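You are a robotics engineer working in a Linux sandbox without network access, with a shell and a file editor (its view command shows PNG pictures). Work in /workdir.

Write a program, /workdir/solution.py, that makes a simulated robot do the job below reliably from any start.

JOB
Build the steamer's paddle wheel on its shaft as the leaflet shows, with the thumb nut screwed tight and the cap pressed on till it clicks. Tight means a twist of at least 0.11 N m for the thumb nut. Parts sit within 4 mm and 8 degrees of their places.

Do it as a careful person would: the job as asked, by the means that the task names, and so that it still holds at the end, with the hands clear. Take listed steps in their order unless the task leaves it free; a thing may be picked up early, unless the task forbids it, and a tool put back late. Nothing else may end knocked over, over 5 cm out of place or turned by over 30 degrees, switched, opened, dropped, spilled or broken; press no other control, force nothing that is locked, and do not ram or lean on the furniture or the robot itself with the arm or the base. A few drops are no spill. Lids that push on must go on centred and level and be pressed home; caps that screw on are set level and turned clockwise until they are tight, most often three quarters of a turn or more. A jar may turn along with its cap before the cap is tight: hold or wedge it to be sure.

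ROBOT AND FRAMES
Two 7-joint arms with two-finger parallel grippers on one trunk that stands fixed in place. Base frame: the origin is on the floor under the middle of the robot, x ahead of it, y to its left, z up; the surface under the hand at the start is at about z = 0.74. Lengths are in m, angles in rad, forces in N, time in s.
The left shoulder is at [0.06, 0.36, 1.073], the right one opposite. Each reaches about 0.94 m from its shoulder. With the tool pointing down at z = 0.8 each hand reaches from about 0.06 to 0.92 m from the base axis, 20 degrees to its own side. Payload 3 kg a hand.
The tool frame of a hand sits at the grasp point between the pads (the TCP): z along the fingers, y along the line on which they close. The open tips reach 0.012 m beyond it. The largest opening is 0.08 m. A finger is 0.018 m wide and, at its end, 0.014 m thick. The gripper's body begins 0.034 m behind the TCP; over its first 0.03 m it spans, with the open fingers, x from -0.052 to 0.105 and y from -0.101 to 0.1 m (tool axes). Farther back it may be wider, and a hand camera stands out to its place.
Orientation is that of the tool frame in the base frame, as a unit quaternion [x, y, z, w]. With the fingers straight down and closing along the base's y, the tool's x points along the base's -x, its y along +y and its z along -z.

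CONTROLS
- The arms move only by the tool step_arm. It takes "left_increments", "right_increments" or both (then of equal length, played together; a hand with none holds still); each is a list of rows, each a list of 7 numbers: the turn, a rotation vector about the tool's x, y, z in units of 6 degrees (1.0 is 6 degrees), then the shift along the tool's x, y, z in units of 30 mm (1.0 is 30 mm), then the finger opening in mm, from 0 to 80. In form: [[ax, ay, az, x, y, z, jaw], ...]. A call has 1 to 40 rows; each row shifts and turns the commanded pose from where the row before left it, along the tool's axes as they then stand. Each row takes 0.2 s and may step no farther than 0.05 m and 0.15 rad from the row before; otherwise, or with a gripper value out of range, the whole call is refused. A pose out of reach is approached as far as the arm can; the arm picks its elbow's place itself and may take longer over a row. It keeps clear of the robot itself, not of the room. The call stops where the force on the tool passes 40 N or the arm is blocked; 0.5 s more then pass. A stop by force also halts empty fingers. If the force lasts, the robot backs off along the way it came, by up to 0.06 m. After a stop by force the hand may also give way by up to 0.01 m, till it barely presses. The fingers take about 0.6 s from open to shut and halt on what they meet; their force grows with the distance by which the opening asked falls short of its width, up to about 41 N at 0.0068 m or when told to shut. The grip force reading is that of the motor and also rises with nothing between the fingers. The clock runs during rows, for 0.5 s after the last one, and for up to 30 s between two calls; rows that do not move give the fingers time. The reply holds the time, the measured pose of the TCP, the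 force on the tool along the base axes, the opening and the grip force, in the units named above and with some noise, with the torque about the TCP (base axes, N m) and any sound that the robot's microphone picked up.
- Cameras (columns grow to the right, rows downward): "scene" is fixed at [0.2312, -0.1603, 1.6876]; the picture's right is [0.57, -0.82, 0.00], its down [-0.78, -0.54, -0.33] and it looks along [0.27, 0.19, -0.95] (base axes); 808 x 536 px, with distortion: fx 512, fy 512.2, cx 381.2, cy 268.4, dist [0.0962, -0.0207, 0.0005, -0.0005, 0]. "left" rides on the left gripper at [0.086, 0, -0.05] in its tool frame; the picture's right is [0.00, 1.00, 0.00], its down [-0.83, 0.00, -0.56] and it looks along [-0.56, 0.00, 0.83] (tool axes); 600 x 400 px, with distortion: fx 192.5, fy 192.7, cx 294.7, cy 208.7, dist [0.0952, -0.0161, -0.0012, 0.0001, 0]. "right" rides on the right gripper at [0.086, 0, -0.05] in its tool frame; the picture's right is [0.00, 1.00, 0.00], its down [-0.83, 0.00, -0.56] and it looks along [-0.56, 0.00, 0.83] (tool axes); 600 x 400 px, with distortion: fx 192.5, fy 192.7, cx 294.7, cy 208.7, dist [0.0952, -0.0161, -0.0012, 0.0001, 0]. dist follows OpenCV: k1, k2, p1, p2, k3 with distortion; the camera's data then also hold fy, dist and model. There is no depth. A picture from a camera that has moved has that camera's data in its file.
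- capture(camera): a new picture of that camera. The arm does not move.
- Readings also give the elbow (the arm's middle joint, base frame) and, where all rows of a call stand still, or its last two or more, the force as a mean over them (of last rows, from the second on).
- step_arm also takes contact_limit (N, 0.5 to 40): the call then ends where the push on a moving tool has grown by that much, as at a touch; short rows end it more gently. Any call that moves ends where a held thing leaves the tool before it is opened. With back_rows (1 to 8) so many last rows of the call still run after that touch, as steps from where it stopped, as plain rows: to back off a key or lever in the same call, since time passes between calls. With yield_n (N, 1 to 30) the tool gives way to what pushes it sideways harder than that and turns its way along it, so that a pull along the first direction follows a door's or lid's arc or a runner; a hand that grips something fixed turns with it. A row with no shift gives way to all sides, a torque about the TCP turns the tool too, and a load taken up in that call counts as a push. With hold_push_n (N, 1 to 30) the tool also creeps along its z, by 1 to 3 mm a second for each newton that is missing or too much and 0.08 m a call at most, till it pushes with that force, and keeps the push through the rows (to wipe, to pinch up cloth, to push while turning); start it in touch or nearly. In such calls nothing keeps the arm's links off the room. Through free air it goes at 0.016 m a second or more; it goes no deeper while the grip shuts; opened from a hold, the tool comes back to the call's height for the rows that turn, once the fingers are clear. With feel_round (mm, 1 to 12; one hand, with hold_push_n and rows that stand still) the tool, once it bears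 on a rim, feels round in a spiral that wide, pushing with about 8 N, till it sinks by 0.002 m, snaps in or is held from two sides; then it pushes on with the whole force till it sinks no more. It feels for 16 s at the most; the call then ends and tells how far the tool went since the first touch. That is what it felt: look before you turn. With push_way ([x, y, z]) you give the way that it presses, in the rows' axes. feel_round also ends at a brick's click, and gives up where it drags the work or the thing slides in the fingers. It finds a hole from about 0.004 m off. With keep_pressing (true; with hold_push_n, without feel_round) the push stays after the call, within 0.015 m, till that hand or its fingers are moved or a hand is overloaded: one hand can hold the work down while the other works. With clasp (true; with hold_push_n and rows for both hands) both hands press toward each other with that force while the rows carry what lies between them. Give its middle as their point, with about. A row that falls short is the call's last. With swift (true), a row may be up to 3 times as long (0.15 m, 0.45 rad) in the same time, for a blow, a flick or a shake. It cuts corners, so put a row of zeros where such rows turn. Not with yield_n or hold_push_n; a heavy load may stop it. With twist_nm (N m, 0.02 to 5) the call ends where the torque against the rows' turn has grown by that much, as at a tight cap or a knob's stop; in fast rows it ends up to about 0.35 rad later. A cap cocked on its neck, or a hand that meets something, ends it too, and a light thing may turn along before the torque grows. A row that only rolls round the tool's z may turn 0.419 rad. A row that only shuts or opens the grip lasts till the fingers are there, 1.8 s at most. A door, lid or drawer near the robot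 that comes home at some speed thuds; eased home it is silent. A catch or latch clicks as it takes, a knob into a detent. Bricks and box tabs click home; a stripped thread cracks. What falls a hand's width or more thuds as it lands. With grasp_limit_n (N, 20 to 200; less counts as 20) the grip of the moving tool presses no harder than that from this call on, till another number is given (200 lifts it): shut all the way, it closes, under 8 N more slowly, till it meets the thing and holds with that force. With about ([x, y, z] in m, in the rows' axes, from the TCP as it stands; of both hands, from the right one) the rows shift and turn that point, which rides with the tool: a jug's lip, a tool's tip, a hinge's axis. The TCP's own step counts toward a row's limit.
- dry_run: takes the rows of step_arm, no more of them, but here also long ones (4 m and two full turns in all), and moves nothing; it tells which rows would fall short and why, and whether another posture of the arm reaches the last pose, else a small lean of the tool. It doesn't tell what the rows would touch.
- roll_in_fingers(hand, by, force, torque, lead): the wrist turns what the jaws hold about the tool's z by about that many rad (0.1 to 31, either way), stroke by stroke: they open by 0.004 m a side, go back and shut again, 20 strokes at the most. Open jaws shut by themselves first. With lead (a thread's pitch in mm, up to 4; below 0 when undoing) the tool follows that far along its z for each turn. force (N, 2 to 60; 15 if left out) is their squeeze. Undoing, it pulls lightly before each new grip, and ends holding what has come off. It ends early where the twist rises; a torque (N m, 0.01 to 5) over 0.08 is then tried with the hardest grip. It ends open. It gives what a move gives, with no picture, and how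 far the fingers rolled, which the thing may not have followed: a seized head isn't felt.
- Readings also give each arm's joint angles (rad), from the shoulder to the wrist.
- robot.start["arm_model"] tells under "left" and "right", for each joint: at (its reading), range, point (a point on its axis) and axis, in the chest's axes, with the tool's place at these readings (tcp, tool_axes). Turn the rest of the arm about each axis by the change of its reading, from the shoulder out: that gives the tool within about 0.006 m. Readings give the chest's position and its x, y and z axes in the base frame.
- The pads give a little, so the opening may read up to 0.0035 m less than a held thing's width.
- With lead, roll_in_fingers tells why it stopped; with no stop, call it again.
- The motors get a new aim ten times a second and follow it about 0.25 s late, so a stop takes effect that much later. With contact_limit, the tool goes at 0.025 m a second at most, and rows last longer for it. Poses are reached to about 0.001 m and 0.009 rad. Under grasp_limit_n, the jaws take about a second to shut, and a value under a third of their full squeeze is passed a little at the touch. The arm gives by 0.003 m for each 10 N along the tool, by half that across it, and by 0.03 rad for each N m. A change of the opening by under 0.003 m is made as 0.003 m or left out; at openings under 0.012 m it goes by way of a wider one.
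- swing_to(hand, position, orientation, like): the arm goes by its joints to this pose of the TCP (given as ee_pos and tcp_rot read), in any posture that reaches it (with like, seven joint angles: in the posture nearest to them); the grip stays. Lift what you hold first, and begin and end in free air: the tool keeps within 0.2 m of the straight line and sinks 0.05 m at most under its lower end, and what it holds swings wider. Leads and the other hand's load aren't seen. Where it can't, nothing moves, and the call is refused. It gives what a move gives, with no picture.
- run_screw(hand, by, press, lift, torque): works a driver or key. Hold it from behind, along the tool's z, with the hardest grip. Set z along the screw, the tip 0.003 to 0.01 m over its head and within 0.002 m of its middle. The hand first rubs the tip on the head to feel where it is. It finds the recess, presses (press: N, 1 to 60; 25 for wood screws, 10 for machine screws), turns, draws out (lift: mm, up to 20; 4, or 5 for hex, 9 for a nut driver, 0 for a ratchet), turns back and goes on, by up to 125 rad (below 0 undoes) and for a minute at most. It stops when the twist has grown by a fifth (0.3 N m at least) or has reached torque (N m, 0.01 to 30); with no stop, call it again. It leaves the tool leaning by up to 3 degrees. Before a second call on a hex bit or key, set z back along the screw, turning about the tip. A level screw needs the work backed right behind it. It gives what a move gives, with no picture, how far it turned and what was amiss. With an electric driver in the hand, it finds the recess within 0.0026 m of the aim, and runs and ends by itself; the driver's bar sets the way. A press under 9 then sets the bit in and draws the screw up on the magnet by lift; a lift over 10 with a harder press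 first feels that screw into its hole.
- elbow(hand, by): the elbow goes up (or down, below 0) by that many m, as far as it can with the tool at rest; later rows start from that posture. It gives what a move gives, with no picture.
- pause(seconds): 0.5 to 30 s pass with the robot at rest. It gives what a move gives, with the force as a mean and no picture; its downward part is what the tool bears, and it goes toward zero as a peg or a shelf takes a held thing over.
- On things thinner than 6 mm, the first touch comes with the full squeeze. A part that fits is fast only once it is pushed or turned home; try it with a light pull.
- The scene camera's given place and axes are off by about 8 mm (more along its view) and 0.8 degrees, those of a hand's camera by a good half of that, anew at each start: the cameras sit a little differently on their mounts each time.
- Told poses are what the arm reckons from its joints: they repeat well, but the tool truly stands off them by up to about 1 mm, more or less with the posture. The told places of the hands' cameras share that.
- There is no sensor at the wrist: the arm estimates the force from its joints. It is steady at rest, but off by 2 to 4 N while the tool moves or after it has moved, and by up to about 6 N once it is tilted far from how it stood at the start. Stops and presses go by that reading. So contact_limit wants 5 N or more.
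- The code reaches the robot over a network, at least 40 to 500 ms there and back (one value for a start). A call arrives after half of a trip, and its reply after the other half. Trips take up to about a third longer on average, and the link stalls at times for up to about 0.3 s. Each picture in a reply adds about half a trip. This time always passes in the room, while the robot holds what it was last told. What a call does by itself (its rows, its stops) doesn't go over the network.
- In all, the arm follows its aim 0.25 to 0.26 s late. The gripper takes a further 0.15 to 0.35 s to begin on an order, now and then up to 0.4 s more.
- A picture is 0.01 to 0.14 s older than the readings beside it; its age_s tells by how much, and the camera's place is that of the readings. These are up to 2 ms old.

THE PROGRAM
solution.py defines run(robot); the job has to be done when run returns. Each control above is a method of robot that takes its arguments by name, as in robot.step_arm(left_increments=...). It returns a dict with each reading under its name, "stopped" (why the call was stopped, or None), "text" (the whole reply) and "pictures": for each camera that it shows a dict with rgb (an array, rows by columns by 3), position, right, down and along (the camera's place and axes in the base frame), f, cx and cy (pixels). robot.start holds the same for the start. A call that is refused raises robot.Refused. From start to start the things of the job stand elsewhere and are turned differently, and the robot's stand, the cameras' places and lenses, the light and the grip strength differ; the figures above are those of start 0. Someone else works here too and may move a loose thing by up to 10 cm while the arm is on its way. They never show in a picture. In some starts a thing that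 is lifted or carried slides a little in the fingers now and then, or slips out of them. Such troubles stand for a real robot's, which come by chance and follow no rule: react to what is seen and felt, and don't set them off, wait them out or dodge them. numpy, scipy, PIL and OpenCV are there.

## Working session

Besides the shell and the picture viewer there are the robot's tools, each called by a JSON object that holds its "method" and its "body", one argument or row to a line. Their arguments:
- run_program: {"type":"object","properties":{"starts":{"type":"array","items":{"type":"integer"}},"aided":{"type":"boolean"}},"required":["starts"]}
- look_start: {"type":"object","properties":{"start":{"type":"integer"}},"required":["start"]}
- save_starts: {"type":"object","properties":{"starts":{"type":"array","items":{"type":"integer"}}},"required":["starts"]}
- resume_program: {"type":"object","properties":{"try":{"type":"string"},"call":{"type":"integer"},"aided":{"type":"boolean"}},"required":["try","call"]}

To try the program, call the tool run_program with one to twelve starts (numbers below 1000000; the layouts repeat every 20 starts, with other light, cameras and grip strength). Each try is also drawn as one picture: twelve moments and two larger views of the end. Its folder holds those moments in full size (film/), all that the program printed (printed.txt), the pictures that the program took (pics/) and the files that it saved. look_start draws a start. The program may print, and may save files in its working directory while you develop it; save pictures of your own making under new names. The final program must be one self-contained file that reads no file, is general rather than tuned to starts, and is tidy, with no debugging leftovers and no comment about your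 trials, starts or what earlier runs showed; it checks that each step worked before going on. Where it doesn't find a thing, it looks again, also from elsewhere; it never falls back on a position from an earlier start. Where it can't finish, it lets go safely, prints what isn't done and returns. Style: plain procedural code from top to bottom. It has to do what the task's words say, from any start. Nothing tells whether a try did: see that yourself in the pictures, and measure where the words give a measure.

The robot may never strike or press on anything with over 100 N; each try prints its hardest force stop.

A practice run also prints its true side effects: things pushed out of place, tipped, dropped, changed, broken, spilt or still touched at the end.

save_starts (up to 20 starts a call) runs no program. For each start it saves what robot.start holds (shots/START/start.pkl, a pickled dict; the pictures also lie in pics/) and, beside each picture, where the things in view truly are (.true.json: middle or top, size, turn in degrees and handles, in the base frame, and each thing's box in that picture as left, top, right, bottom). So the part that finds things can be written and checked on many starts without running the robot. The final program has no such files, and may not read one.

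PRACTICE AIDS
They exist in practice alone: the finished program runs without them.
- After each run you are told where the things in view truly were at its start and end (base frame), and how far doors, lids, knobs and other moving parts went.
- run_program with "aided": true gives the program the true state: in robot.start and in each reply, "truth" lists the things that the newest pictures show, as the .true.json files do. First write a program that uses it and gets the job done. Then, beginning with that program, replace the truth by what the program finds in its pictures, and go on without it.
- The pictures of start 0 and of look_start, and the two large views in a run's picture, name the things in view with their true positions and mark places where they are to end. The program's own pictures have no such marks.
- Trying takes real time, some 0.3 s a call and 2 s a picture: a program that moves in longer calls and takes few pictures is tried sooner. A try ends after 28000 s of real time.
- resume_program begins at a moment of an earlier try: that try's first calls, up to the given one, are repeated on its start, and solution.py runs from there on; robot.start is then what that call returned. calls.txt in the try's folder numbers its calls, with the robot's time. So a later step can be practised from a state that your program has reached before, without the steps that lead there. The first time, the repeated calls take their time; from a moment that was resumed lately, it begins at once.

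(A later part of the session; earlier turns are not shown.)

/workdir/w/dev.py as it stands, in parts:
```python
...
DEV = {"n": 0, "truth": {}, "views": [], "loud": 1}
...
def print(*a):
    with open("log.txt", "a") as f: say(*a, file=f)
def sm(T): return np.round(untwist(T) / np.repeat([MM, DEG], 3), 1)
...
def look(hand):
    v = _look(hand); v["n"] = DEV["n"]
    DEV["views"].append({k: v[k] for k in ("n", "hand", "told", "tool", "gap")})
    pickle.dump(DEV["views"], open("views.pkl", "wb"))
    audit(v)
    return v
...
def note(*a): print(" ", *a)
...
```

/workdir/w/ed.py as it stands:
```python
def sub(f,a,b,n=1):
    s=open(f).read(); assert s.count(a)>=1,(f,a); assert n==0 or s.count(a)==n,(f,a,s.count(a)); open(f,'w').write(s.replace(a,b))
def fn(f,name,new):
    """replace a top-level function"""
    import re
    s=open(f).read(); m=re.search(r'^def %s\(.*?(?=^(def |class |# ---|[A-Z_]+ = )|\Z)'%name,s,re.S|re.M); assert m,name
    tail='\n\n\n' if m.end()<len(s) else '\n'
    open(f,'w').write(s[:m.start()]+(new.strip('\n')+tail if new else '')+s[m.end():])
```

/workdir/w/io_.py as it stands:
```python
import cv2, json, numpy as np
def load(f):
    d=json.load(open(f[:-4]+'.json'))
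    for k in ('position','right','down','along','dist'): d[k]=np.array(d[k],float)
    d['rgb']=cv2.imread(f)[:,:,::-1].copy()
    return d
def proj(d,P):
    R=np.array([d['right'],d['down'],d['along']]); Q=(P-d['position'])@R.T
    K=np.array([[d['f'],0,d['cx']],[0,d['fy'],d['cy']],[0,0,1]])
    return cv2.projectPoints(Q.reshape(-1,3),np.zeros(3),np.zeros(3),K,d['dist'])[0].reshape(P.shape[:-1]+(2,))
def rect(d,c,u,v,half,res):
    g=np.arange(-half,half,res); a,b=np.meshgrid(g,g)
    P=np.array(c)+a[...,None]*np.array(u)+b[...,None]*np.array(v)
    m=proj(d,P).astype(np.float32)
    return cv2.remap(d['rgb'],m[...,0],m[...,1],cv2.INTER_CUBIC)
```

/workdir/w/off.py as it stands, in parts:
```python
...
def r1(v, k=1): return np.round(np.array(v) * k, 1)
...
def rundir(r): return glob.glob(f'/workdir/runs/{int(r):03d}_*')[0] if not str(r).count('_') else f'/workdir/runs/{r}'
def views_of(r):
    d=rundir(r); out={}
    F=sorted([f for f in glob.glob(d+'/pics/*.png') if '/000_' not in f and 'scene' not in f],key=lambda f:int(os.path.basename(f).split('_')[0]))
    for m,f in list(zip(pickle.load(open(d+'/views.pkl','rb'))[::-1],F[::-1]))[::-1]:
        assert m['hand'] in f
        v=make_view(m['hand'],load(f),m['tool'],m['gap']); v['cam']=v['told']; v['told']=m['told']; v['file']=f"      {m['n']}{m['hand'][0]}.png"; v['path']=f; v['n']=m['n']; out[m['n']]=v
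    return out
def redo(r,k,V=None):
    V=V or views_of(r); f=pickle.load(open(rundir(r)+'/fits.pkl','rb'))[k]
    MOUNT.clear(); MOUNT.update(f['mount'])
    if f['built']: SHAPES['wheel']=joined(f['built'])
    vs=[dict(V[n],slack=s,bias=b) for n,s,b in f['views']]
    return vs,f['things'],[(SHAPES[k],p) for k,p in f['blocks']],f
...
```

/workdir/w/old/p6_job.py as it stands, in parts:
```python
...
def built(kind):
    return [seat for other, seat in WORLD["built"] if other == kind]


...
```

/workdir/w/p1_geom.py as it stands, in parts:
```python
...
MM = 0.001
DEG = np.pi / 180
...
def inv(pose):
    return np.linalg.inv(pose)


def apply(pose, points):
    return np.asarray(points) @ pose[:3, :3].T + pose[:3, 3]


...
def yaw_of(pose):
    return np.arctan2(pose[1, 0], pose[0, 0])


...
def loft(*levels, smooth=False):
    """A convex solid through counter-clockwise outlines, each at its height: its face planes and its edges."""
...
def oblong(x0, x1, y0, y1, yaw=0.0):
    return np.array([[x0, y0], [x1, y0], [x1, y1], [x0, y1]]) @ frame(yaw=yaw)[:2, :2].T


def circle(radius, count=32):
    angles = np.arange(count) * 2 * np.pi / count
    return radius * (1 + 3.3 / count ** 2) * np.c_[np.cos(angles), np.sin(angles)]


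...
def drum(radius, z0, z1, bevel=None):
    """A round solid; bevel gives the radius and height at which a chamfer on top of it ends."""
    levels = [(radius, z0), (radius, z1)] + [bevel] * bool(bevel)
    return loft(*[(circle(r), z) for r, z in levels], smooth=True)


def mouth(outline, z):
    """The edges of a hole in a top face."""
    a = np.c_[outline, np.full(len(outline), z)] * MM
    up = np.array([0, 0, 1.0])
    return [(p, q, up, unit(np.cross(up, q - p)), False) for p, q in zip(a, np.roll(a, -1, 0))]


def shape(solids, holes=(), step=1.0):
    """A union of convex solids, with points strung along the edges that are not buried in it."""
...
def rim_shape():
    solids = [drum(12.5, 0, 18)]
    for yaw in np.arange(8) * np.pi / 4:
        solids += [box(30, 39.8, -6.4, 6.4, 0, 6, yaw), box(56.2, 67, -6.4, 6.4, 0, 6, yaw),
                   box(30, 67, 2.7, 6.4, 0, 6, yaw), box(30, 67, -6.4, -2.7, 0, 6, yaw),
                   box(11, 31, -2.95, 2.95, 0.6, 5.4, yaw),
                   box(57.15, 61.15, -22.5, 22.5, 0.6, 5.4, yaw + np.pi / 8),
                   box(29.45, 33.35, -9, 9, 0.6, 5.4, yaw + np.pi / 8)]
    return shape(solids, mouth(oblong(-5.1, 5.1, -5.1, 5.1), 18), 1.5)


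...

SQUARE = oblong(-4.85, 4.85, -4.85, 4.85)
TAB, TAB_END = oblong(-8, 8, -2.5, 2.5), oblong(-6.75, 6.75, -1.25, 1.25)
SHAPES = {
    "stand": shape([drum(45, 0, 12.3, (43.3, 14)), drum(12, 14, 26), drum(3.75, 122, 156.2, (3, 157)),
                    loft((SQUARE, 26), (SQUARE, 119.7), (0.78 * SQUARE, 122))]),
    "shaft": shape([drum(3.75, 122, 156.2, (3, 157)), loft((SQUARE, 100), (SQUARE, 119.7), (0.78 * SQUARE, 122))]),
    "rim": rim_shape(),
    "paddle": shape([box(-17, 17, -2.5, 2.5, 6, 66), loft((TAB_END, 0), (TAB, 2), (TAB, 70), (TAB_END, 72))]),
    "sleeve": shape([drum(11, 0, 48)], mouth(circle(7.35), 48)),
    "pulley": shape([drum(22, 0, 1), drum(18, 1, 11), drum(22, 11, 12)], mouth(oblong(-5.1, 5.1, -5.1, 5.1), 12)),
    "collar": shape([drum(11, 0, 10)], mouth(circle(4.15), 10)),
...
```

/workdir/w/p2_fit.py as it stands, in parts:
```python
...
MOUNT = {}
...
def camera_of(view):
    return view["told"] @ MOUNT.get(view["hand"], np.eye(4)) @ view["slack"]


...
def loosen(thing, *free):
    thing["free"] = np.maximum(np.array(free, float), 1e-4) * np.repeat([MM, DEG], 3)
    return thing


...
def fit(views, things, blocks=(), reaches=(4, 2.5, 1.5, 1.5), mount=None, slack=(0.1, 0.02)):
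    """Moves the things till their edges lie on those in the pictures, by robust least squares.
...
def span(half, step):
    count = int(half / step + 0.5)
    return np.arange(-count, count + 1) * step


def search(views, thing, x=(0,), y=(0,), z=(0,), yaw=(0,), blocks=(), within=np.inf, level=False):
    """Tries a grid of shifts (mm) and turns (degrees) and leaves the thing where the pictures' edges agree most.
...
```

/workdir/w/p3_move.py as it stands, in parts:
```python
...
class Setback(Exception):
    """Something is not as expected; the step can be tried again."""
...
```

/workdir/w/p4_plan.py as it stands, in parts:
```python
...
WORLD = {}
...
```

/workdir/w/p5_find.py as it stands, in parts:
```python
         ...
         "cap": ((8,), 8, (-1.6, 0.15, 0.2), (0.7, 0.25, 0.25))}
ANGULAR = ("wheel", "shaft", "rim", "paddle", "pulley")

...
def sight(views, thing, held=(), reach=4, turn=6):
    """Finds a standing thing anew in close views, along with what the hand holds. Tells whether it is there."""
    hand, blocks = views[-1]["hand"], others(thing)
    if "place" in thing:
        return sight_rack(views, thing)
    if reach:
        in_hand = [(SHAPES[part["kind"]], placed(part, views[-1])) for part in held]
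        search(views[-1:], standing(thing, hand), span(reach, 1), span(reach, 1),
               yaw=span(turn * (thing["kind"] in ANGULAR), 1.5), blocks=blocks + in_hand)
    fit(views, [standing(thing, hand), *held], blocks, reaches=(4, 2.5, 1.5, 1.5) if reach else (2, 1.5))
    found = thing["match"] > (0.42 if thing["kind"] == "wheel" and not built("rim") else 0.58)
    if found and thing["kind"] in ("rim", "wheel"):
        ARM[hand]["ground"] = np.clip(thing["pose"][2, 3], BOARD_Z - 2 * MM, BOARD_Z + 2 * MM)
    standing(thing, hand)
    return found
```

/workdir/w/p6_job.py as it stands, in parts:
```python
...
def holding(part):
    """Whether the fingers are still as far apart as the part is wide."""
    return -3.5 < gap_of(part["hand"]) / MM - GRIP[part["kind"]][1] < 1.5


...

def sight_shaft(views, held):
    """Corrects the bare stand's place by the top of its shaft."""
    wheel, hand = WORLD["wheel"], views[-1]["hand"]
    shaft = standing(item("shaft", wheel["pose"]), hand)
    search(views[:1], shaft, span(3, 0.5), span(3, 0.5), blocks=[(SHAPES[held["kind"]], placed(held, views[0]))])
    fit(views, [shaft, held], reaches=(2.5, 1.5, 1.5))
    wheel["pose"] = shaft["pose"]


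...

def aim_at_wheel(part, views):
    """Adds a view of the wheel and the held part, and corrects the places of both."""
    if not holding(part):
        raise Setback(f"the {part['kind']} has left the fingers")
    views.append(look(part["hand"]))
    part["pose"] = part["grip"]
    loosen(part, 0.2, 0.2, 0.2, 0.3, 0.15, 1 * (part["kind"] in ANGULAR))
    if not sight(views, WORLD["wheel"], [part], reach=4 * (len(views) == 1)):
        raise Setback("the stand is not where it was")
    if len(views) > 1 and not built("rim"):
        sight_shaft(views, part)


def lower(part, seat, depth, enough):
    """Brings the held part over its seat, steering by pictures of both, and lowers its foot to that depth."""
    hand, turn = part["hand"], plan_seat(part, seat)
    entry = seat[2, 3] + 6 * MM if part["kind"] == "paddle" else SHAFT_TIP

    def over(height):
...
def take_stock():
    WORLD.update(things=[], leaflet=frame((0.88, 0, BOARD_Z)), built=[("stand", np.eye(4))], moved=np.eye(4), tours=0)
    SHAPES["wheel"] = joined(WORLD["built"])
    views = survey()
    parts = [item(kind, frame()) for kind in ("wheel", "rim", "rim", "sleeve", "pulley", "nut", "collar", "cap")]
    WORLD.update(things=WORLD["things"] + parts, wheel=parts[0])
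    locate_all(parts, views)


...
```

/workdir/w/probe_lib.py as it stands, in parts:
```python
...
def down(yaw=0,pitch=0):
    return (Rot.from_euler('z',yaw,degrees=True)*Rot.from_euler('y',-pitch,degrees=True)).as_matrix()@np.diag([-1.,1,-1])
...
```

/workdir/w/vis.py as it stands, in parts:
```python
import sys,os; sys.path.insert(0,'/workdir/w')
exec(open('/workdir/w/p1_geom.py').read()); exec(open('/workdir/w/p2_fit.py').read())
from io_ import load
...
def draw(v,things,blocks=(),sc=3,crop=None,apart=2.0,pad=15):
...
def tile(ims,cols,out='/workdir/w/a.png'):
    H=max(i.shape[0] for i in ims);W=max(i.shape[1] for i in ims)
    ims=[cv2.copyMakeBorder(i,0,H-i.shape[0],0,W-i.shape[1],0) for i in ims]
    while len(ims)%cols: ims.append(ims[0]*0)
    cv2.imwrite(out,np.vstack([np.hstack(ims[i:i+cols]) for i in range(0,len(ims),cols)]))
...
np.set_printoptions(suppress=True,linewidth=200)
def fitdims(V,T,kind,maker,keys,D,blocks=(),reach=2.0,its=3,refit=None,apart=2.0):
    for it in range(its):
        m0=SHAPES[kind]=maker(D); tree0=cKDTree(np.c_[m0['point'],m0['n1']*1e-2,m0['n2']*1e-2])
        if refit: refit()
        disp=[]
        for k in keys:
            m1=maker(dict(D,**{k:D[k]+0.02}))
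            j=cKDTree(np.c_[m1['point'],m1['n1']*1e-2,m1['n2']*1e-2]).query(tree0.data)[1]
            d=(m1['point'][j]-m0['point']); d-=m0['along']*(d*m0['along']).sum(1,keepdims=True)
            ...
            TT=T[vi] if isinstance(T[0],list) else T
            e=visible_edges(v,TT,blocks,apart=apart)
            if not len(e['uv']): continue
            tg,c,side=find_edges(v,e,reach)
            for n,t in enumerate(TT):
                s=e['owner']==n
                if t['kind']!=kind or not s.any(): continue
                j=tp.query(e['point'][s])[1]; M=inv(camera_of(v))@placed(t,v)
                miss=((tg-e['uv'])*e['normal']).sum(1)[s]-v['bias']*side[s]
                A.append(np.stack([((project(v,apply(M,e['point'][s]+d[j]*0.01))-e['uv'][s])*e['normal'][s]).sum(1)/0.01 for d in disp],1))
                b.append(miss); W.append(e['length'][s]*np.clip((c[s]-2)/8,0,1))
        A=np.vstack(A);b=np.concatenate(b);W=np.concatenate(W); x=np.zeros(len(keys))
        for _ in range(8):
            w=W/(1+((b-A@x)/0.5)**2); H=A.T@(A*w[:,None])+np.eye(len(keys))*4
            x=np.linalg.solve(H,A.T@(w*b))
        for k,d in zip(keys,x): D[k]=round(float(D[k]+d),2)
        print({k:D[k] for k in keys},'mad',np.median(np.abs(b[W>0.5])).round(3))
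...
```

View /workdir/w/a.png

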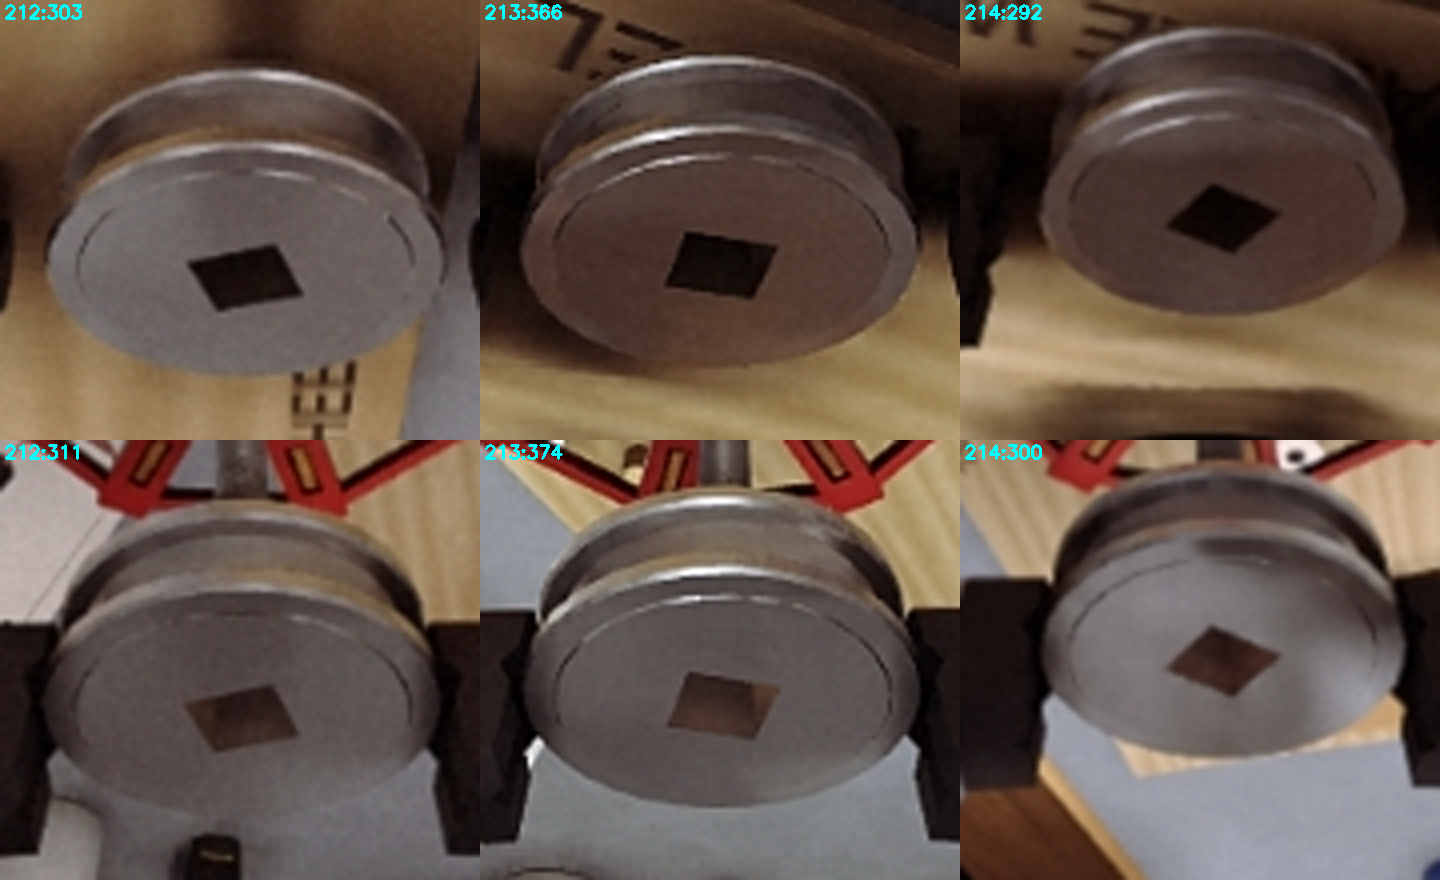

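```bash
cd /workdir/w; cat > t46.py <<'E'
from off import *
def mk(D):
    low=loft((circle(D['ri']),0),(circle(D['r']),D['a']),(circle(D['g']),D['c']),smooth=True)
    top=loft((circle(D['g']),12-D['c']),(circle(D['r']),D['b']),(circle(D['ri']),D['h']),smooth=True)
    top['edges']=[e for e in top['edges'] if e[4] or abs(e[0][2]-D['b']*MM)<1e-7]
    low['edges']=[e for e in low['edges'] if e[4] or abs(e[0][2]-D['a']*MM)<1e-7]
    return shape([low,top,drum(D['g'],D['c'],12-D['c'])],mouth(oblong(-D['s'],D['s'],-D['s'],D['s']),D['h']))
def mk2(D):
    return shape([drum(D['r'],D['a']-.1,D['a']),drum(D['g'],0,D['h']),drum(D['r'],D['b']-.1,D['b'])],mouth(oblong(-D['s'],D['s'],-D['s'],D['s']),D['h']))
data=[]
for s in (204,205,208,212,213,214,216,217):
    r=f'023_start{s}'; V=views_of(r); F=pickle.load(open(rundir(r)+'/fits.pkl','rb'))
    k=[k for k,f in enumerate(F) if f['things'][0]['kind']=='pulley' and len(f['views'])==2][0]
    vs,things,blocks,f=redo(r,k,V)
    for v in vs: v['told']=camera_of(v); v['hand']='x'; v['slack']=np.eye(4); v['bias']=np.zeros(2)
    g=[x for x in F[:k] if x['things'][0]['kind'] in('wheel',)][-1]['things'][0]['pose'][2,3]
    data.append((vs,things[0],blocks,F[k-1]['things'][0]['pose'],g))
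MOUNT.clear()
def refit(show=False):
    for vs,t,b,p0,g in data:
        t['pose'][2,3]=g; loosen(t,2,2,.3,0,0,2); fit(vs,[t],b,reaches=(2,1.5))
        if show:
            one=[]
            for v in vs:
                u=dict(t); fit([dict(v)],[u],b,reaches=(2,1.5)); one.append(r1(apply(inv(vs[1]['tool']),u['pose'][:3,3]),1000))
            print(r1(apply(inv(vs[1]['tool']),t['pose'][:3,3]),1000),*one,'dz',r1(t['pose'][2,3]-g,1000),r1(t['match'],100),r1(vs[1]['bias'][0],100))
refit(True)
import off
src=open('vis.py').read().replace("v['bias']*side","v['bias'][0]*side"); exec(src[src.index('def fitdims'):])
D=dict(r=22,ri=18,a=1.2,b=10.8,h=12,s=5.1,g=17,c=4)
fitdims([v for d in data for v in d[0]],[[d[1]] for d in data for v in d[0]],'pulley',mk,['r','a','b','h','s'],D,its=5,refit=refit)
refit(True)
tile([draw(d[0][1],[d[1]],sc=450,pad=8) for d in data[2:]],3)
E
python3 t46.py
```

```text
[-1.1 -0.4 14.8] [-0.8 -0.2 14.9] [-1.5 -0.5 15.1] dz -0.9 74.2 11.1
[-1.  -0.1 15.2] [-0.9  0.  15.4] [-1.3 -0.1 15.5] dz -0.8 79.9 14.1
[-0.8  0.1 15. ] [-0.7  0.1 15.2] [-1.3  0.1 15.2] dz -0.6 82.7 21.4
[-1.9  0.4 15.1] [-1.7  0.4 15.6] [-3.2  0.3 16. ] dz -0.8 44.7 -27.0
[-1.1 -0.3 15.2] [-0.8 -0.4 15.1] [-1.4 -0.3 15.4] dz -0.6 81.6 11.4
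[-0.4  0.  15.8] [-0.   0.  15.8] [-1.   0.  16.1] dz -0.5 78.9 -7.0
[-0.6 -0.1 15.3] [-0.4 -0.2 15.5] [-1.1  0.  15.5] dz -0.7 79.8 3.0
[ 0.2 -0.  14.9] [ 0.4  0.1 15. ] [-0.1 -0.1 15.1] dz -0.2 71.0 -0.4
{'r': 22.09, 'a': 1.49, 'b': 10.81, 'h': 11.49, 's': 5.11} mad 0.302
{'r': 22.11, 'a': 1.55, 'b': 10.83, 'h': 11.46, 's': 5.13} mad 0.183
{'r': 22.12, 'a': 1.57, 'b': 10.84, 'h': 11.47, 's': 5.13} mad 0.176
{'r': 22.12, 'a': 1.58, 'b': 10.85, 'h': 11.48, 's': 5.13} mad 0.176
{'r': 22.12, 'a': 1.59, 'b': 10.86, 'h': 11.49, 's': 5.13} mad 0.175
[-0.1 -0.4 13.6] [-0.3 -0.2 13.7] [ 0.1 -0.5 13.5] dz 0.3 78.1 -8.8
[ 0.  0. 14.] [-0.1  0.  14.1] [ 0.3 -0.  13.8] dz 0.4 86.5 -9.4
[-0.5  0.1 14.2] [-0.7  0.1 14.4] [-0.4  0.1 14.1] dz 0.2 85.0 -27.8
[-2.1  0.3 14.9] [-1.9  0.2 15.6] [-2.3  0.3 14.9] dz -0.6 79.6 -13.4
[-0.2 -0.3 13.9] [-0.3 -0.3 13.9] [ 0.  -0.3 13.8] dz 0.7 92.4 -0.1
[ 0.2 -0.  14.7] [ 0.2 -0.  14.7] [ 0.3 -0.  14.6] dz 0.5 86.2 -6.9
[ 0.2 -0.2 14.2] [ 0.1 -0.4 14.3] [ 0.3 -0.1 14. ] dz 0.4 93.9 -2.8
[ 0.8  0.  13.9] [ 0.8  0.  14. ] [ 1.  -0.  13.7] dz 0.8 89.2 -25.6
```

View /workdir/w/a.png

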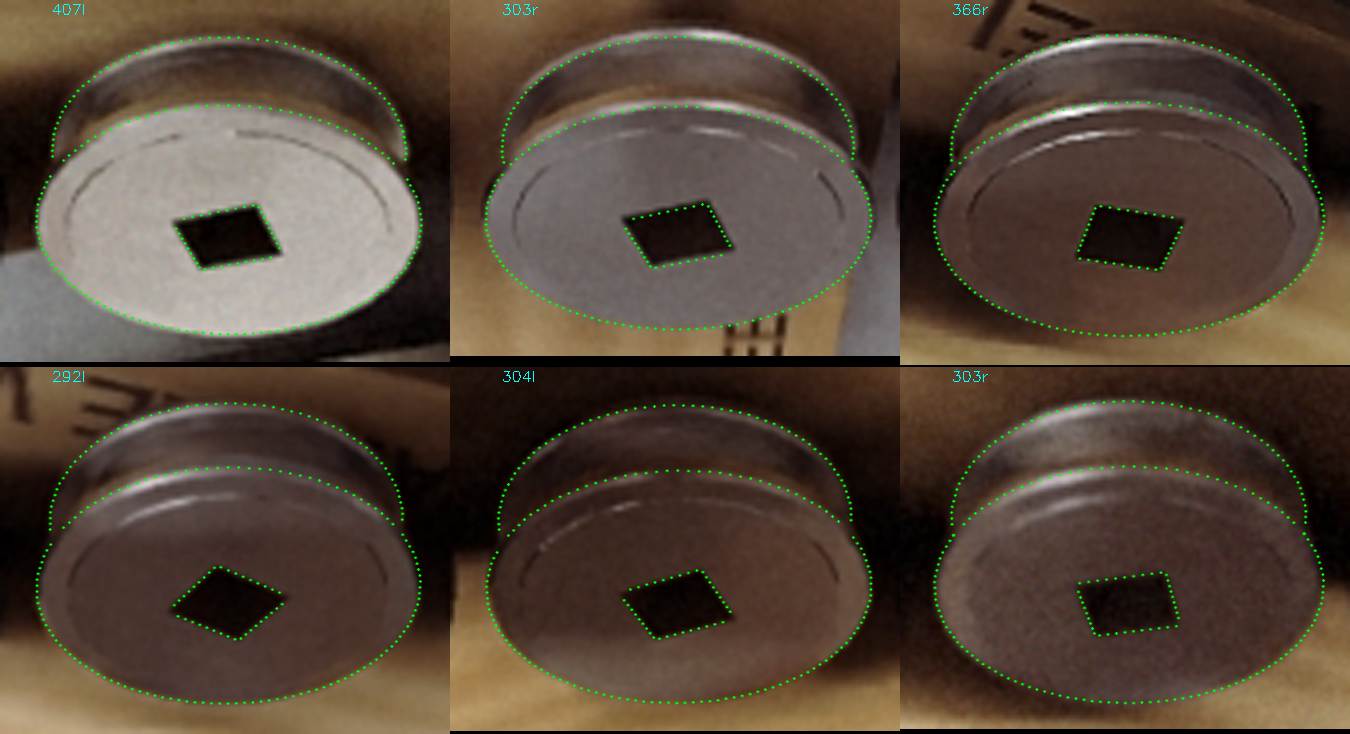

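```bash
cd /workdir/w; cat > t47.py <<'E'
from off import *
SQ=oblong(-5.1,5.1,-5.1,5.1)
C={'old':SHAPES['pulley'],
 'A':shape([drum(22.1,1.8,2),drum(17,2,11),drum(22.1,11,11.2,(18,12))],mouth(SQ,12)),
 'B':shape([drum(22.1,1.7,1.8),drum(17,0,11),drum(22.1,11.2,11.3)],mouth(SQ,12)),
 'C':shape([drum(22.1,1.4,1.5),drum(17,0,12),drum(22.1,11.2,11.3)],mouth(SQ,12))}
data=[]
for s in (204,205,208,212,213,214,216,217):
    r=f'023_start{s}'; V=views_of(r); F=pickle.load(open(rundir(r)+'/fits.pkl','rb'))
    k=[k for k,f in enumerate(F) if f['things'][0]['kind']=='pulley' and len(f['views'])==2][0]
    vs,things,blocks,f=redo(r,k,V)
    for v in vs: v['told']=camera_of(v); v['hand']='x'; v['slack']=np.eye(4); v['bias']=np.zeros(2)
    g=[x for x in F[:k] if x['things'][0]['kind'] in('wheel',)][-1]['things'][0]['pose'][2,3]
    data.append((vs,things[0],blocks,F[k-1]['before'][0],g))
MOUNT.clear()
for name,m in C.items():
    SHAPES['pulley']=m; print(name)
    for vs,t,b,p0,g in data:
        vs=[dict(v) for v in vs]; t=dict(t,pose=p0.copy()); t['pose'][2,3]=g; search(vs[:1],t,span(4,1),span(4,1),yaw=span(6,1.5),blocks=b)
        fit(vs[:1],[loosen(t,2,2,.4,0,0,2)],b); a=apply(inv(vs[1]['tool']),t['pose'][:3,3]); t['pose'][2,3]=g
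        fit(vs,[t],b,reaches=(2,1.5))
        print(r1(a,1000),r1(apply(inv(vs[1]['tool']),t['pose'][:3,3]),1000),'dz',r1(t['pose'][2,3]-g,1000),r1(t['match'],100),r1(yaw_of(t['pose'])/DEG))
E
python3 t47.py
```

```text
old
[-0.2 -0.3 14.3] [-0.9 -0.4 14.8] dz -0.9 74.8 48.1
[-0.3  0.1 14.8] [-1.1 -0.  15.3] dz -0.9 82.1 55.2
[-0.4  0.1 14.9] [-0.9  0.1 15.1] dz -0.6 82.8 3.7
[-0.2  0.1 14.9] [-1.1  0.3 15.4] dz -1.1 76.5 18.0
[-0.5 -0.4 14.7] [-1.1 -0.3 15.2] dz -0.6 81.2 15.4
[ 0.2 -0.  15.5] [-0.4  0.  15.8] dz -0.6 78.5 71.2
[ 0.1 -0.3 15. ] [-0.6 -0.1 15.4] dz -0.8 80.9 78.7
[ 0.5  0.1 14.9] [ 0.2  0.  15. ] dz -0.2 71.2 33.8
A
[-0.4 -0.2 14.3] [-0.6 -0.3 14.3] dz -0.5 75.7 47.2
[-0.2  0.1 14.6] [ 0.1  0.  14.3] dz 0.1 86.4 55.0
[-0.6  0.1 14.7] [-1.   0.1 14.8] dz -0.4 81.4 3.6
[-0.2  0.1 14.7] [ 0.   0.3 14.4] dz -0.1 90.2 18.3
[-0.5 -0.3 14.4] [-0.2 -0.3 14.2] dz 0.4 92.9 15.2
[-0.1 -0.  15.3] [ 0.3  0.  15. ] dz 0.2 88.3 71.4
[ 0.  -0.4 14.8] [ 0.3 -0.2 14.4] dz 0.2 93.4 78.6
[ 0.7  0.1 14.6] [ 0.9  0.  14.2] dz 0.6 88.9 34.1
B
[-0.5 -0.2 14.3] [-0.7 -0.2 14.4] dz -0.5 58.6 47.4
[-0.3 -0.  14.6] [-0.2 -0.  14.5] dz -0.1 70.0 54.9
[-0.2  0.2 14.6] [-0.4  0.2 14.6] dz -0.1 65.3 3.9
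[-0.1  0.2 14.6] [-0.2  0.3 14.6] dz -0.3 67.6 17.6
[-0.4 -0.3 14.4] [-0.4 -0.3 14.4] dz 0.2 67.7 14.7
[-0.2  0.  15.4] [ 0.   0.  15.2] dz 0.0 62.9 71.3
[ 0.2 -0.4 14.7] [ 0.2 -0.2 14.5] dz 0.1 72.6 78.8
[ 0.6  0.1 14.6] [ 0.7  0.  14.3] dz 0.4 64.9 34.5
C
[-0.6 -0.2 14.3] [-0.9 -0.3 14.5] dz -0.6 57.8 48.0
[-0.5  0.1 14.8] [-0.5 -0.  14.7] dz -0.3 70.1 55.0
[ 0.1  0.3 14.1] [-0.3  0.2 14.3] dz 0.1 65.6 4.2
[-0.4  0.2 14.8] [-0.5  0.3 14.8] dz -0.5 67.3 17.9
[-0.6 -0.3 14.5] [-0.6 -0.3 14.5] dz 0.1 67.5 15.4
[-0.3  0.  15.5] [-0.2  0.1 15.4] dz -0.1 61.5 71.3
[-0.  -0.4 14.8] [ 0.  -0.2 14.6] dz -0.0 69.0 78.9
[ 0.6  0.1 14.6] [ 0.7  0.  14.4] dz 0.4 63.8 34.6
```

```bash
cd /workdir/w; mkdir -p old/v3; cp p?_*.py old/v3/; cat > e1.py <<'E'
from ed import *
sub('p1_geom.py','''    "shaft": shape([drum(3.75, 122, 156.2, (3, 157)), loft((SQUARE, 100), (SQUARE, 119.7), (0.78 * SQUARE, 122))]),\n''','')
sub('p1_geom.py','''shape([drum(22, 0, 1), drum(18, 1, 11), drum(22, 11, 12)], mouth(oblong(-5.1, 5.1, -5.1, 5.1), 12)),''','''shape([drum(22.1, 1.8, 2), drum(17, 2, 11), drum(22.1, 11, 11.2, (18, 12))], mouth(SQUARE_HOLE, 12)),''')
sub('p1_geom.py','mouth(oblong(-5.1, 5.1, -5.1, 5.1), 18)','mouth(SQUARE_HOLE, 18)')
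sub('p1_geom.py','SQUARE = oblong(-4.85, 4.85, -4.85, 4.85)','SQUARE, SQUARE_HOLE = oblong(-4.85, 4.85, -4.85, 4.85), oblong(-5.1, 5.1, -5.1, 5.1)')
sub('p5_find.py','"wheel", "shaft", "rim"','"wheel", "rim"')
sub('p5_find.py','''(0.42 if thing["kind"] == "wheel" and not built("rim") else 0.58)''','''(0.42 if not reach or (thing["kind"] == "wheel" and not built("rim")) else 0.58)''')
fn('p6_job.py','sight_shaft','')
fn('p6_job.py','aim_at_wheel','''
def aim_at_wheel(part, views):
    """Adds a view of the wheel and the held part, and corrects the places of both; the part may have slid down."""
    if not holding(part):
        raise Setback(f"the {part['kind']} has left the fingers")
    views.append(look(part["hand"]))
    part["pose"] = part["grip"]
    if len(views) > 1:
        search(views, part, z=np.arange(-13, 3.1, 0.5), level=True)
        slide = (inv(part["grip"]) @ part["pose"])[2, 3]
        if abs(slide) > 1.4 * MM:
            note("slide", r1(slide, 1000))  #DEV
        else:
            part["pose"] = part["grip"]
    loosen(part, 0.2, 0.2, 0.2, 0.3, 0.15, 1 * (part["kind"] in ANGULAR))
    if not sight(views[-2:], WORLD["wheel"], [part], reach=4 * (len(views) == 1)):
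        raise Setback("the stand is not where it was")
''')
E
python3 e1.py; grep -n "TRUTH.*held\|lowered paddle\|fit.*paddle in" ../runs/023_start202/log.txt | sed -n 1,200p | grep -A14 -m1 TRUTH | cut -c1-260; cat t44.py
```

```text
163:  TRUTH #155 paddle held at [475.  -2. 964.] off [ 0.8  0.2 -8.7] tilt 1
164: fit83 [155] | wheel [452.7 -44.1 749.6] y63.3 d[-0.   0.5 -0.2  0.  -0.  -1.2] m0.74 n1284 | paddle in [ 20.1  -0.1  61.2  28.1  -0.1 177.5] d[-0.   0.   0.   0.1 -0.   0.3] m0.70 n203
166:  TRUTH #157 paddle held at [474.   0. 839.] off [ 0.   0.7 -9. ] tilt 2
167: fit84 [157] | wheel [453.  -44.7 749.6] y63.3 d[-0.4 -0.5  0.   0.   0.   0. ] m0.84 n1682 | paddle in [  20.1   -0.1   61.2  -28.2    0.1 -177.7] d[-0.  0.  0.  0. -0. -0.] m0.83 n211
169:  TRUTH #159 paddle held at [474.  -1. 823.] off [ 0.1  0.9 -8.3] tilt 2
170: fit85 [157, 159] | wheel [453.  -44.8 749.7] y63.3 d[-0.  -0.1  0.1  0.   0.  -0. ] m0.82 n3223 | paddle in [  20.1   -0.    61.2  -28.2    0.1 -177.7] d[-0. -0.  0.  0. -0. -0.] m0.83 n426
173:  lowered paddle 33.5 of 26.8
174: fit86 [164] | wheel [453.  -44.7 749.8] y64.4 d[ 0.   0.   0.1  0.   0.  -0.4] m0.82 n1683 | paddle in [ 20.1  -0.1  61.1  28.2  -0.2 177.7] d[-0.   0.   0.1  0.1 -0.   0.1] m0.83 n198
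176: fit87 [164, 166] | wheel [453.1 -44.8 749.8] y64.4 d[ 0.  -0.1  0.1  0.   0.   0. ] m0.82 n3237 | paddle in [ 20.1  -0.1  61.1  28.2  -0.2 177.7] d[-0.   0.   0.1  0.1 -0.   0.1] m0.83 n416
179:  lowered paddle 33.1 of 26.8
180: fit88 [171] | wheel [452.9 -44.8 749.8] y64.7 d[-0.1  0.1 -0.   0.   0.   0.3] m0.82 n1690 | paddle in [  20.1    0.    61.2  -28.2    0.1 -177.7] d[ 0.  -0.1  0.   0.  -0.  -0.1] m0.85 n172
182: fit89 [171, 173] | wheel [453.1 -44.7 749.8] y64.7 d[ 0.1 -0.2 -0.1  0.   0.  -0. ] m0.81 n3231 | paddle in [  20.1    0.    61.1  -28.2    0.  -177.6] d[-0.  -0.1  0.1 -0.1 -0.  -0.1] m0.83 n352
185:  lowered paddle 33.2 of 26.8
190:  TRUTH #183 paddle held at [ 349. -420. 1015.] off [-2.9 -0.4 -8. ] tilt 19
197:  TRUTH #194 paddle held at [474.  -1. 963.] off [ 0.3  0.3 -8.3] tilt 1
from off import *
import itertools
D=pickle.load(open('slides.pkl','rb')); Z=np.arange(-13,3.1,0.5); res={}
for key,g in itertools.groupby(D,key=lambda d:d[1]):
    S=[]
    for r,_,v,p,M in g:
        MOUNT.update(M); v['smooth']=cv2.GaussianBlur(v['rgb'].astype(np.float32),(0,0),0.5); v['bias']=np.zeros(2)
        S.append(search([v],dict(p),z=Z,level=True)[0]); n=v['n']
    S=np.array(S); m=S.mean(0); b=Z[m.argmax()]; rival=m[abs(Z-b)>2].max()
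    res.setdefault(p['kind'],[]).append((r,n,Z[S.argmax(1)].tolist(),b,round(m.max(),2),round(rival,2)))
for k,a in res.items():
    print(k,len(a),'best',np.percentile([x[3] for x in a],[10,50,90]),'score',np.percentile([x[4] for x in a],[0,50]),'margin',np.percentile([x[4]-x[5] for x in a],[0,10,50]).round(2))
    for x in a:
        if max(abs(np.array(x[2])))>1.6: print('   ',*x)
```

```bash
cd /workdir/w; cat > t48.py <<'E'
from off import *
import itertools
D=pickle.load(open('slides.pkl','rb')); Z=np.arange(-13,3.1,0.5); res={}
for key,g in itertools.groupby(D,key=lambda d:d[1]):
    vs=[]
    for r,_,v,p,M in g:
        MOUNT.update(M); v['smooth']=cv2.GaussianBlur(v['rgb'].astype(np.float32),(0,0),0.5); v['bias']=np.zeros(2); vs.append(v)
    if p['kind']!='paddle' or len(vs)<3: continue
    q=dict(p,pose=p['grip'] if 'grip' in p else p['pose']); g0=q['pose']; search(vs,q,z=Z,level=True); s=(inv(g0)@q['pose'])[2,3]
    fit(vs,[loosen(q,1.5,0.2,1,0.3,1.5,1)],reaches=(2,1.5,1.5))
    res.setdefault(r,[]).append(np.r_[s*1000,sm(inv(g0)@q['pose'])[[0,2,4]],apply(inv(g0)@q['pose'],(0,0,.036))[0]*1000])
for r,a in res.items():
    a=np.array(a); ok=abs(a[:,0])<3
    print(r,ok.sum(),'mean',a[ok].mean(0).round(1),'sd',a[ok].std(0).round(1),'slid',a[~ok].round(1).tolist())
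E
python3 t48.py 2>&1 | tail -20
```

```text
202 3 mean [ 0.2 -0.5  0.   0.3 -0.3] sd [0.2 0.1 0.  0.1 0.2] slid [[-7.0, 0.6, -7.2, -0.6, 0.2]]
204 8 mean [ 0.1 -0.5  0.1  0.5 -0.2] sd [0.2 0.2 0.1 0.2 0.2] slid []
205 8 mean [ 0.1 -0.7  0.1  0.4 -0.4] sd [0.2 0.2 0.2 0.3 0.3] slid []
207 6 mean [ 0.2 -0.5  0.3  0.5 -0.2] sd [0.2 0.4 0.3 0.3 0.5] slid []
208 8 mean [ 0.2 -0.5 -0.1  0.  -0.5] sd [0.2 0.2 0.2 0.3 0.3] slid []
210 1 mean [ 0.  -0.1  0.   0.  -0.1] sd [0. 0. 0. 0. 0.] slid [[-7.5, 1.4, -7.9, -1.4, 0.5]]
212 8 mean [ 0.1 -0.6  0.2  0.5 -0.3] sd [0.2 0.2 0.2 0.3 0.3] slid []
213 8 mean [ 0.2 -0.4  0.1  0.3 -0.3] sd [0.2 0.2 0.2 0.3 0.3] slid []
214 8 mean [ 0.1 -0.4  0.  -0.  -0.4] sd [0.2 0.3 0.2 0.4 0.3] slid []
216 8 mean [ 0.2 -0.3  0.1  0.1 -0.2] sd [0.2 0.3 0.3 0.3 0.2] slid []
217 8 mean [ 0.2 -0.4  0.2  0.4 -0.1] sd [0.2 0.2 0.2 0.3 0.3] slid []
219 2 mean [ 0.3 -0.5 -0.1  0.3 -0.3] sd [0.3 0.1 0.  0.3 0.2] slid [[-7.5, -0.7, -7.7, 0.5, -0.4]]
```

```bash
cd /workdir/runs; ls 023_start212 | grep -v state_; cat 023_start212/printed.txt | tail; grep -h -A9 "lowered nut" 023_start21[2346]/log.txt | grep -v " fit" | cut -c1-330
```

```text
calls.txt
film
film.png
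fits.pkl
log.txt
pics
printed.txt
solution.py
views.pkl
done
  lowered nut 140.2 of 139.5
#371 t718 roll_in_fingers l {'by': 25, 'lead': 1.25, 'force': 15, 'torque': 0.16} p[539.1  29.4 903.6] F[0.6 0.3 0.2] Tz-0.10 gap40.7 gf0  fingers rolled: 18.5 strokes: 7
#372 t781 roll_in_fingers l {'by': 25, 'lead': 1.25, 'force': 15, 'torque': 0.16} p[539.   30.  900.8] F[ 0.8 -0.3 -0.7] Tz0.05 gap39.5 gf0  fingers rolled: 16.232 strokes: 6
#373 t808 roll_in_fingers l {'by': 25, 'lead': 1.25, 'force': 15, 'torque': 0.16} p[538.   30.  900.8] F[ 2.1 -0.1 -1. ] Tz-0.11 gap39.5 gf0 the twist at the wrist rose to the torque asked for fingers rolled: 2.601 strokes: 3 stopped: the twist at the wrist rose to the torque asked for
  TRUTH #377 paddle at [507.  67. 811.] off [ 2.4  4.5 -0.3] tilt 0
  TRUTH #377 paddle at [504.   0. 811.] off [-2.9  5.4 -0.3] tilt 0
  TRUTH #377 paddle at [492.  34. 811.] off [ 0.3  5.9 -0.3] tilt 0
  tighten 5 -4.6
  TRUTH #379 paddle at [516.  74. 811.] off [ 8.6  6.8 -0.6] tilt 0
--
  lowered nut 140.4 of 139.5
#436 t773 roll_in_fingers r {'by': 25, 'lead': 1.25, 'force': 15, 'torque': 0.16} p[608.4  -3.8 902.8] F[-0.4 -0.4  0.6] Tz0.02 gap40.6 gf0  fingers rolled: 18.675 strokes: 7
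#437 t836 roll_in_fingers r {'by': 25, 'lead': 1.25, 'force': 15, 'torque': 0.16} p[608.5  -3.1 900.3] F[-0.2  0.   0.5] Tz0.02 gap39.6 gf0  fingers rolled: 15.708 strokes: 6
#438 t862 roll_in_fingers r {'by': 25, 'lead': 1.25, 'force': 15, 'torque': 0.16} p[608.9  -3.8 899.6] F[ 0.4 -1.   1.1] Tz-0.05 gap39.6 gf0 the twist at the wrist rose to the torque asked for fingers rolled: 2.374 strokes: 3 stopped: the twist at the wrist rose to the torque asked for
  TRUTH #442 paddle at [641. -40. 811.] off [-2.8 -4.7  0.1] tilt 0
  TRUTH #442 paddle at [645.  28. 811.] off [ 4.5 -4.5  0.1] tilt 0
  TRUTH #442 paddle at [577.  32. 811.] off [4.3 2.8 0.1] tilt 0
  TRUTH #442 paddle at [657.  -7. 811.] off [ 0.8 -6.3  0.1] tilt 0
  TRUTH #442 paddle at [612.  44. 811.] off [ 6.1 -0.9  0.1] tilt 0
--
  lowered nut 140.2 of 139.5
#508 t1064 roll_in_fingers r {'by': 25, 'lead': 1.25, 'force': 15, 'torque': 0.16} p[592.3 128.2 903.2] F[-1.4  0.6  1.9] Tz-0.20 gap40.5 gf0  fingers rolled: 17.802 strokes: 7
#509 t1125 roll_in_fingers r {'by': 25, 'lead': 1.25, 'force': 15, 'torque': 0.16} p[592.1 128.5 900.7] F[-0.8 -0.2  2.2] Tz-0.14 gap40.5 gf0  fingers rolled: 15.708 strokes: 6
#510 t1161 roll_in_fingers r {'by': 25, 'lead': 1.25, 'force': 15, 'torque': 0.16} p[592.3 128.1 900.4] F[-0.5 -0.1  2.2] Tz-0.29 gap39.7 gf0 the twist at the wrist rose to the torque asked for fingers rolled: 4.346 strokes: 4 stopped: the twist at the wrist rose to the torque asked for
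  TRUTH #514 paddle at [545. 141. 811.] off [ 0.2  6.1 -1.1] tilt 0
  TRUTH #514 paddle at [578.  82. 811.] off [-7.6  1.4 -1.1] tilt 0
  TRUTH #514 paddle at [614.  86. 811.] off [-7.1 -3.8 -1.1] tilt 0
  TRUTH #514 paddle at [605. 174. 811.] off [ 6.  -1.7 -1.1] tilt 0
  TRUTH #514 paddle at [550. 104. 811.] off [-3.9  4.7 -1.1] tilt 0
  TRUTH #514 paddle at [568. 170. 811.] off [ 4.5  3.5 -1.1] tilt 0
--
  lowered nut 140.6 of 139.5
#370 t664 roll_in_fingers l {'by': 25, 'lead': 1.25, 'force': 15, 'torque': 0.16} p[624.7 108.3 901.6] F[-0.4  0.8 -0.5] Tz-0.06 gap40.8 gf0  fingers rolled: 18.675 strokes: 7
#371 t724 roll_in_fingers l {'by': 25, 'lead': 1.25, 'force': 15, 'torque': 0.16} p[624.7 108.3 899.1] F[-0.7  0.7 -0.4] Tz-0.12 gap40.5 gf0  fingers rolled: 15.708 strokes: 6
#372 t749 roll_in_fingers l {'by': 25, 'lead': 1.25, 'force': 15, 'torque': 0.16} p[624.  108.2 898.2] F[ 0.4  0.  -0.2] Tz-0.09 gap40.5 gf0 the twist at the wrist rose to the torque asked for fingers rolled: 2.601 strokes: 3 stopped: the twist at the wrist rose to the torque asked for
  tighten 5 -4.1
  TRUTH #378 paddle at [578. 122. 811.] off [ 1.1  9.  -0.7] tilt 0
  TRUTH #378 paddle at [583.  85. 811.] off [-5.7  6.7 -0.7] tilt 0
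  TRUTH #378 paddle at [670.  98. 811.] off [-2.7 -8.9 -0.7] tilt 0
  TRUTH #378 paddle at [600. 151. 811.] off [ 6.9  5.  -0.7] tilt 0
```

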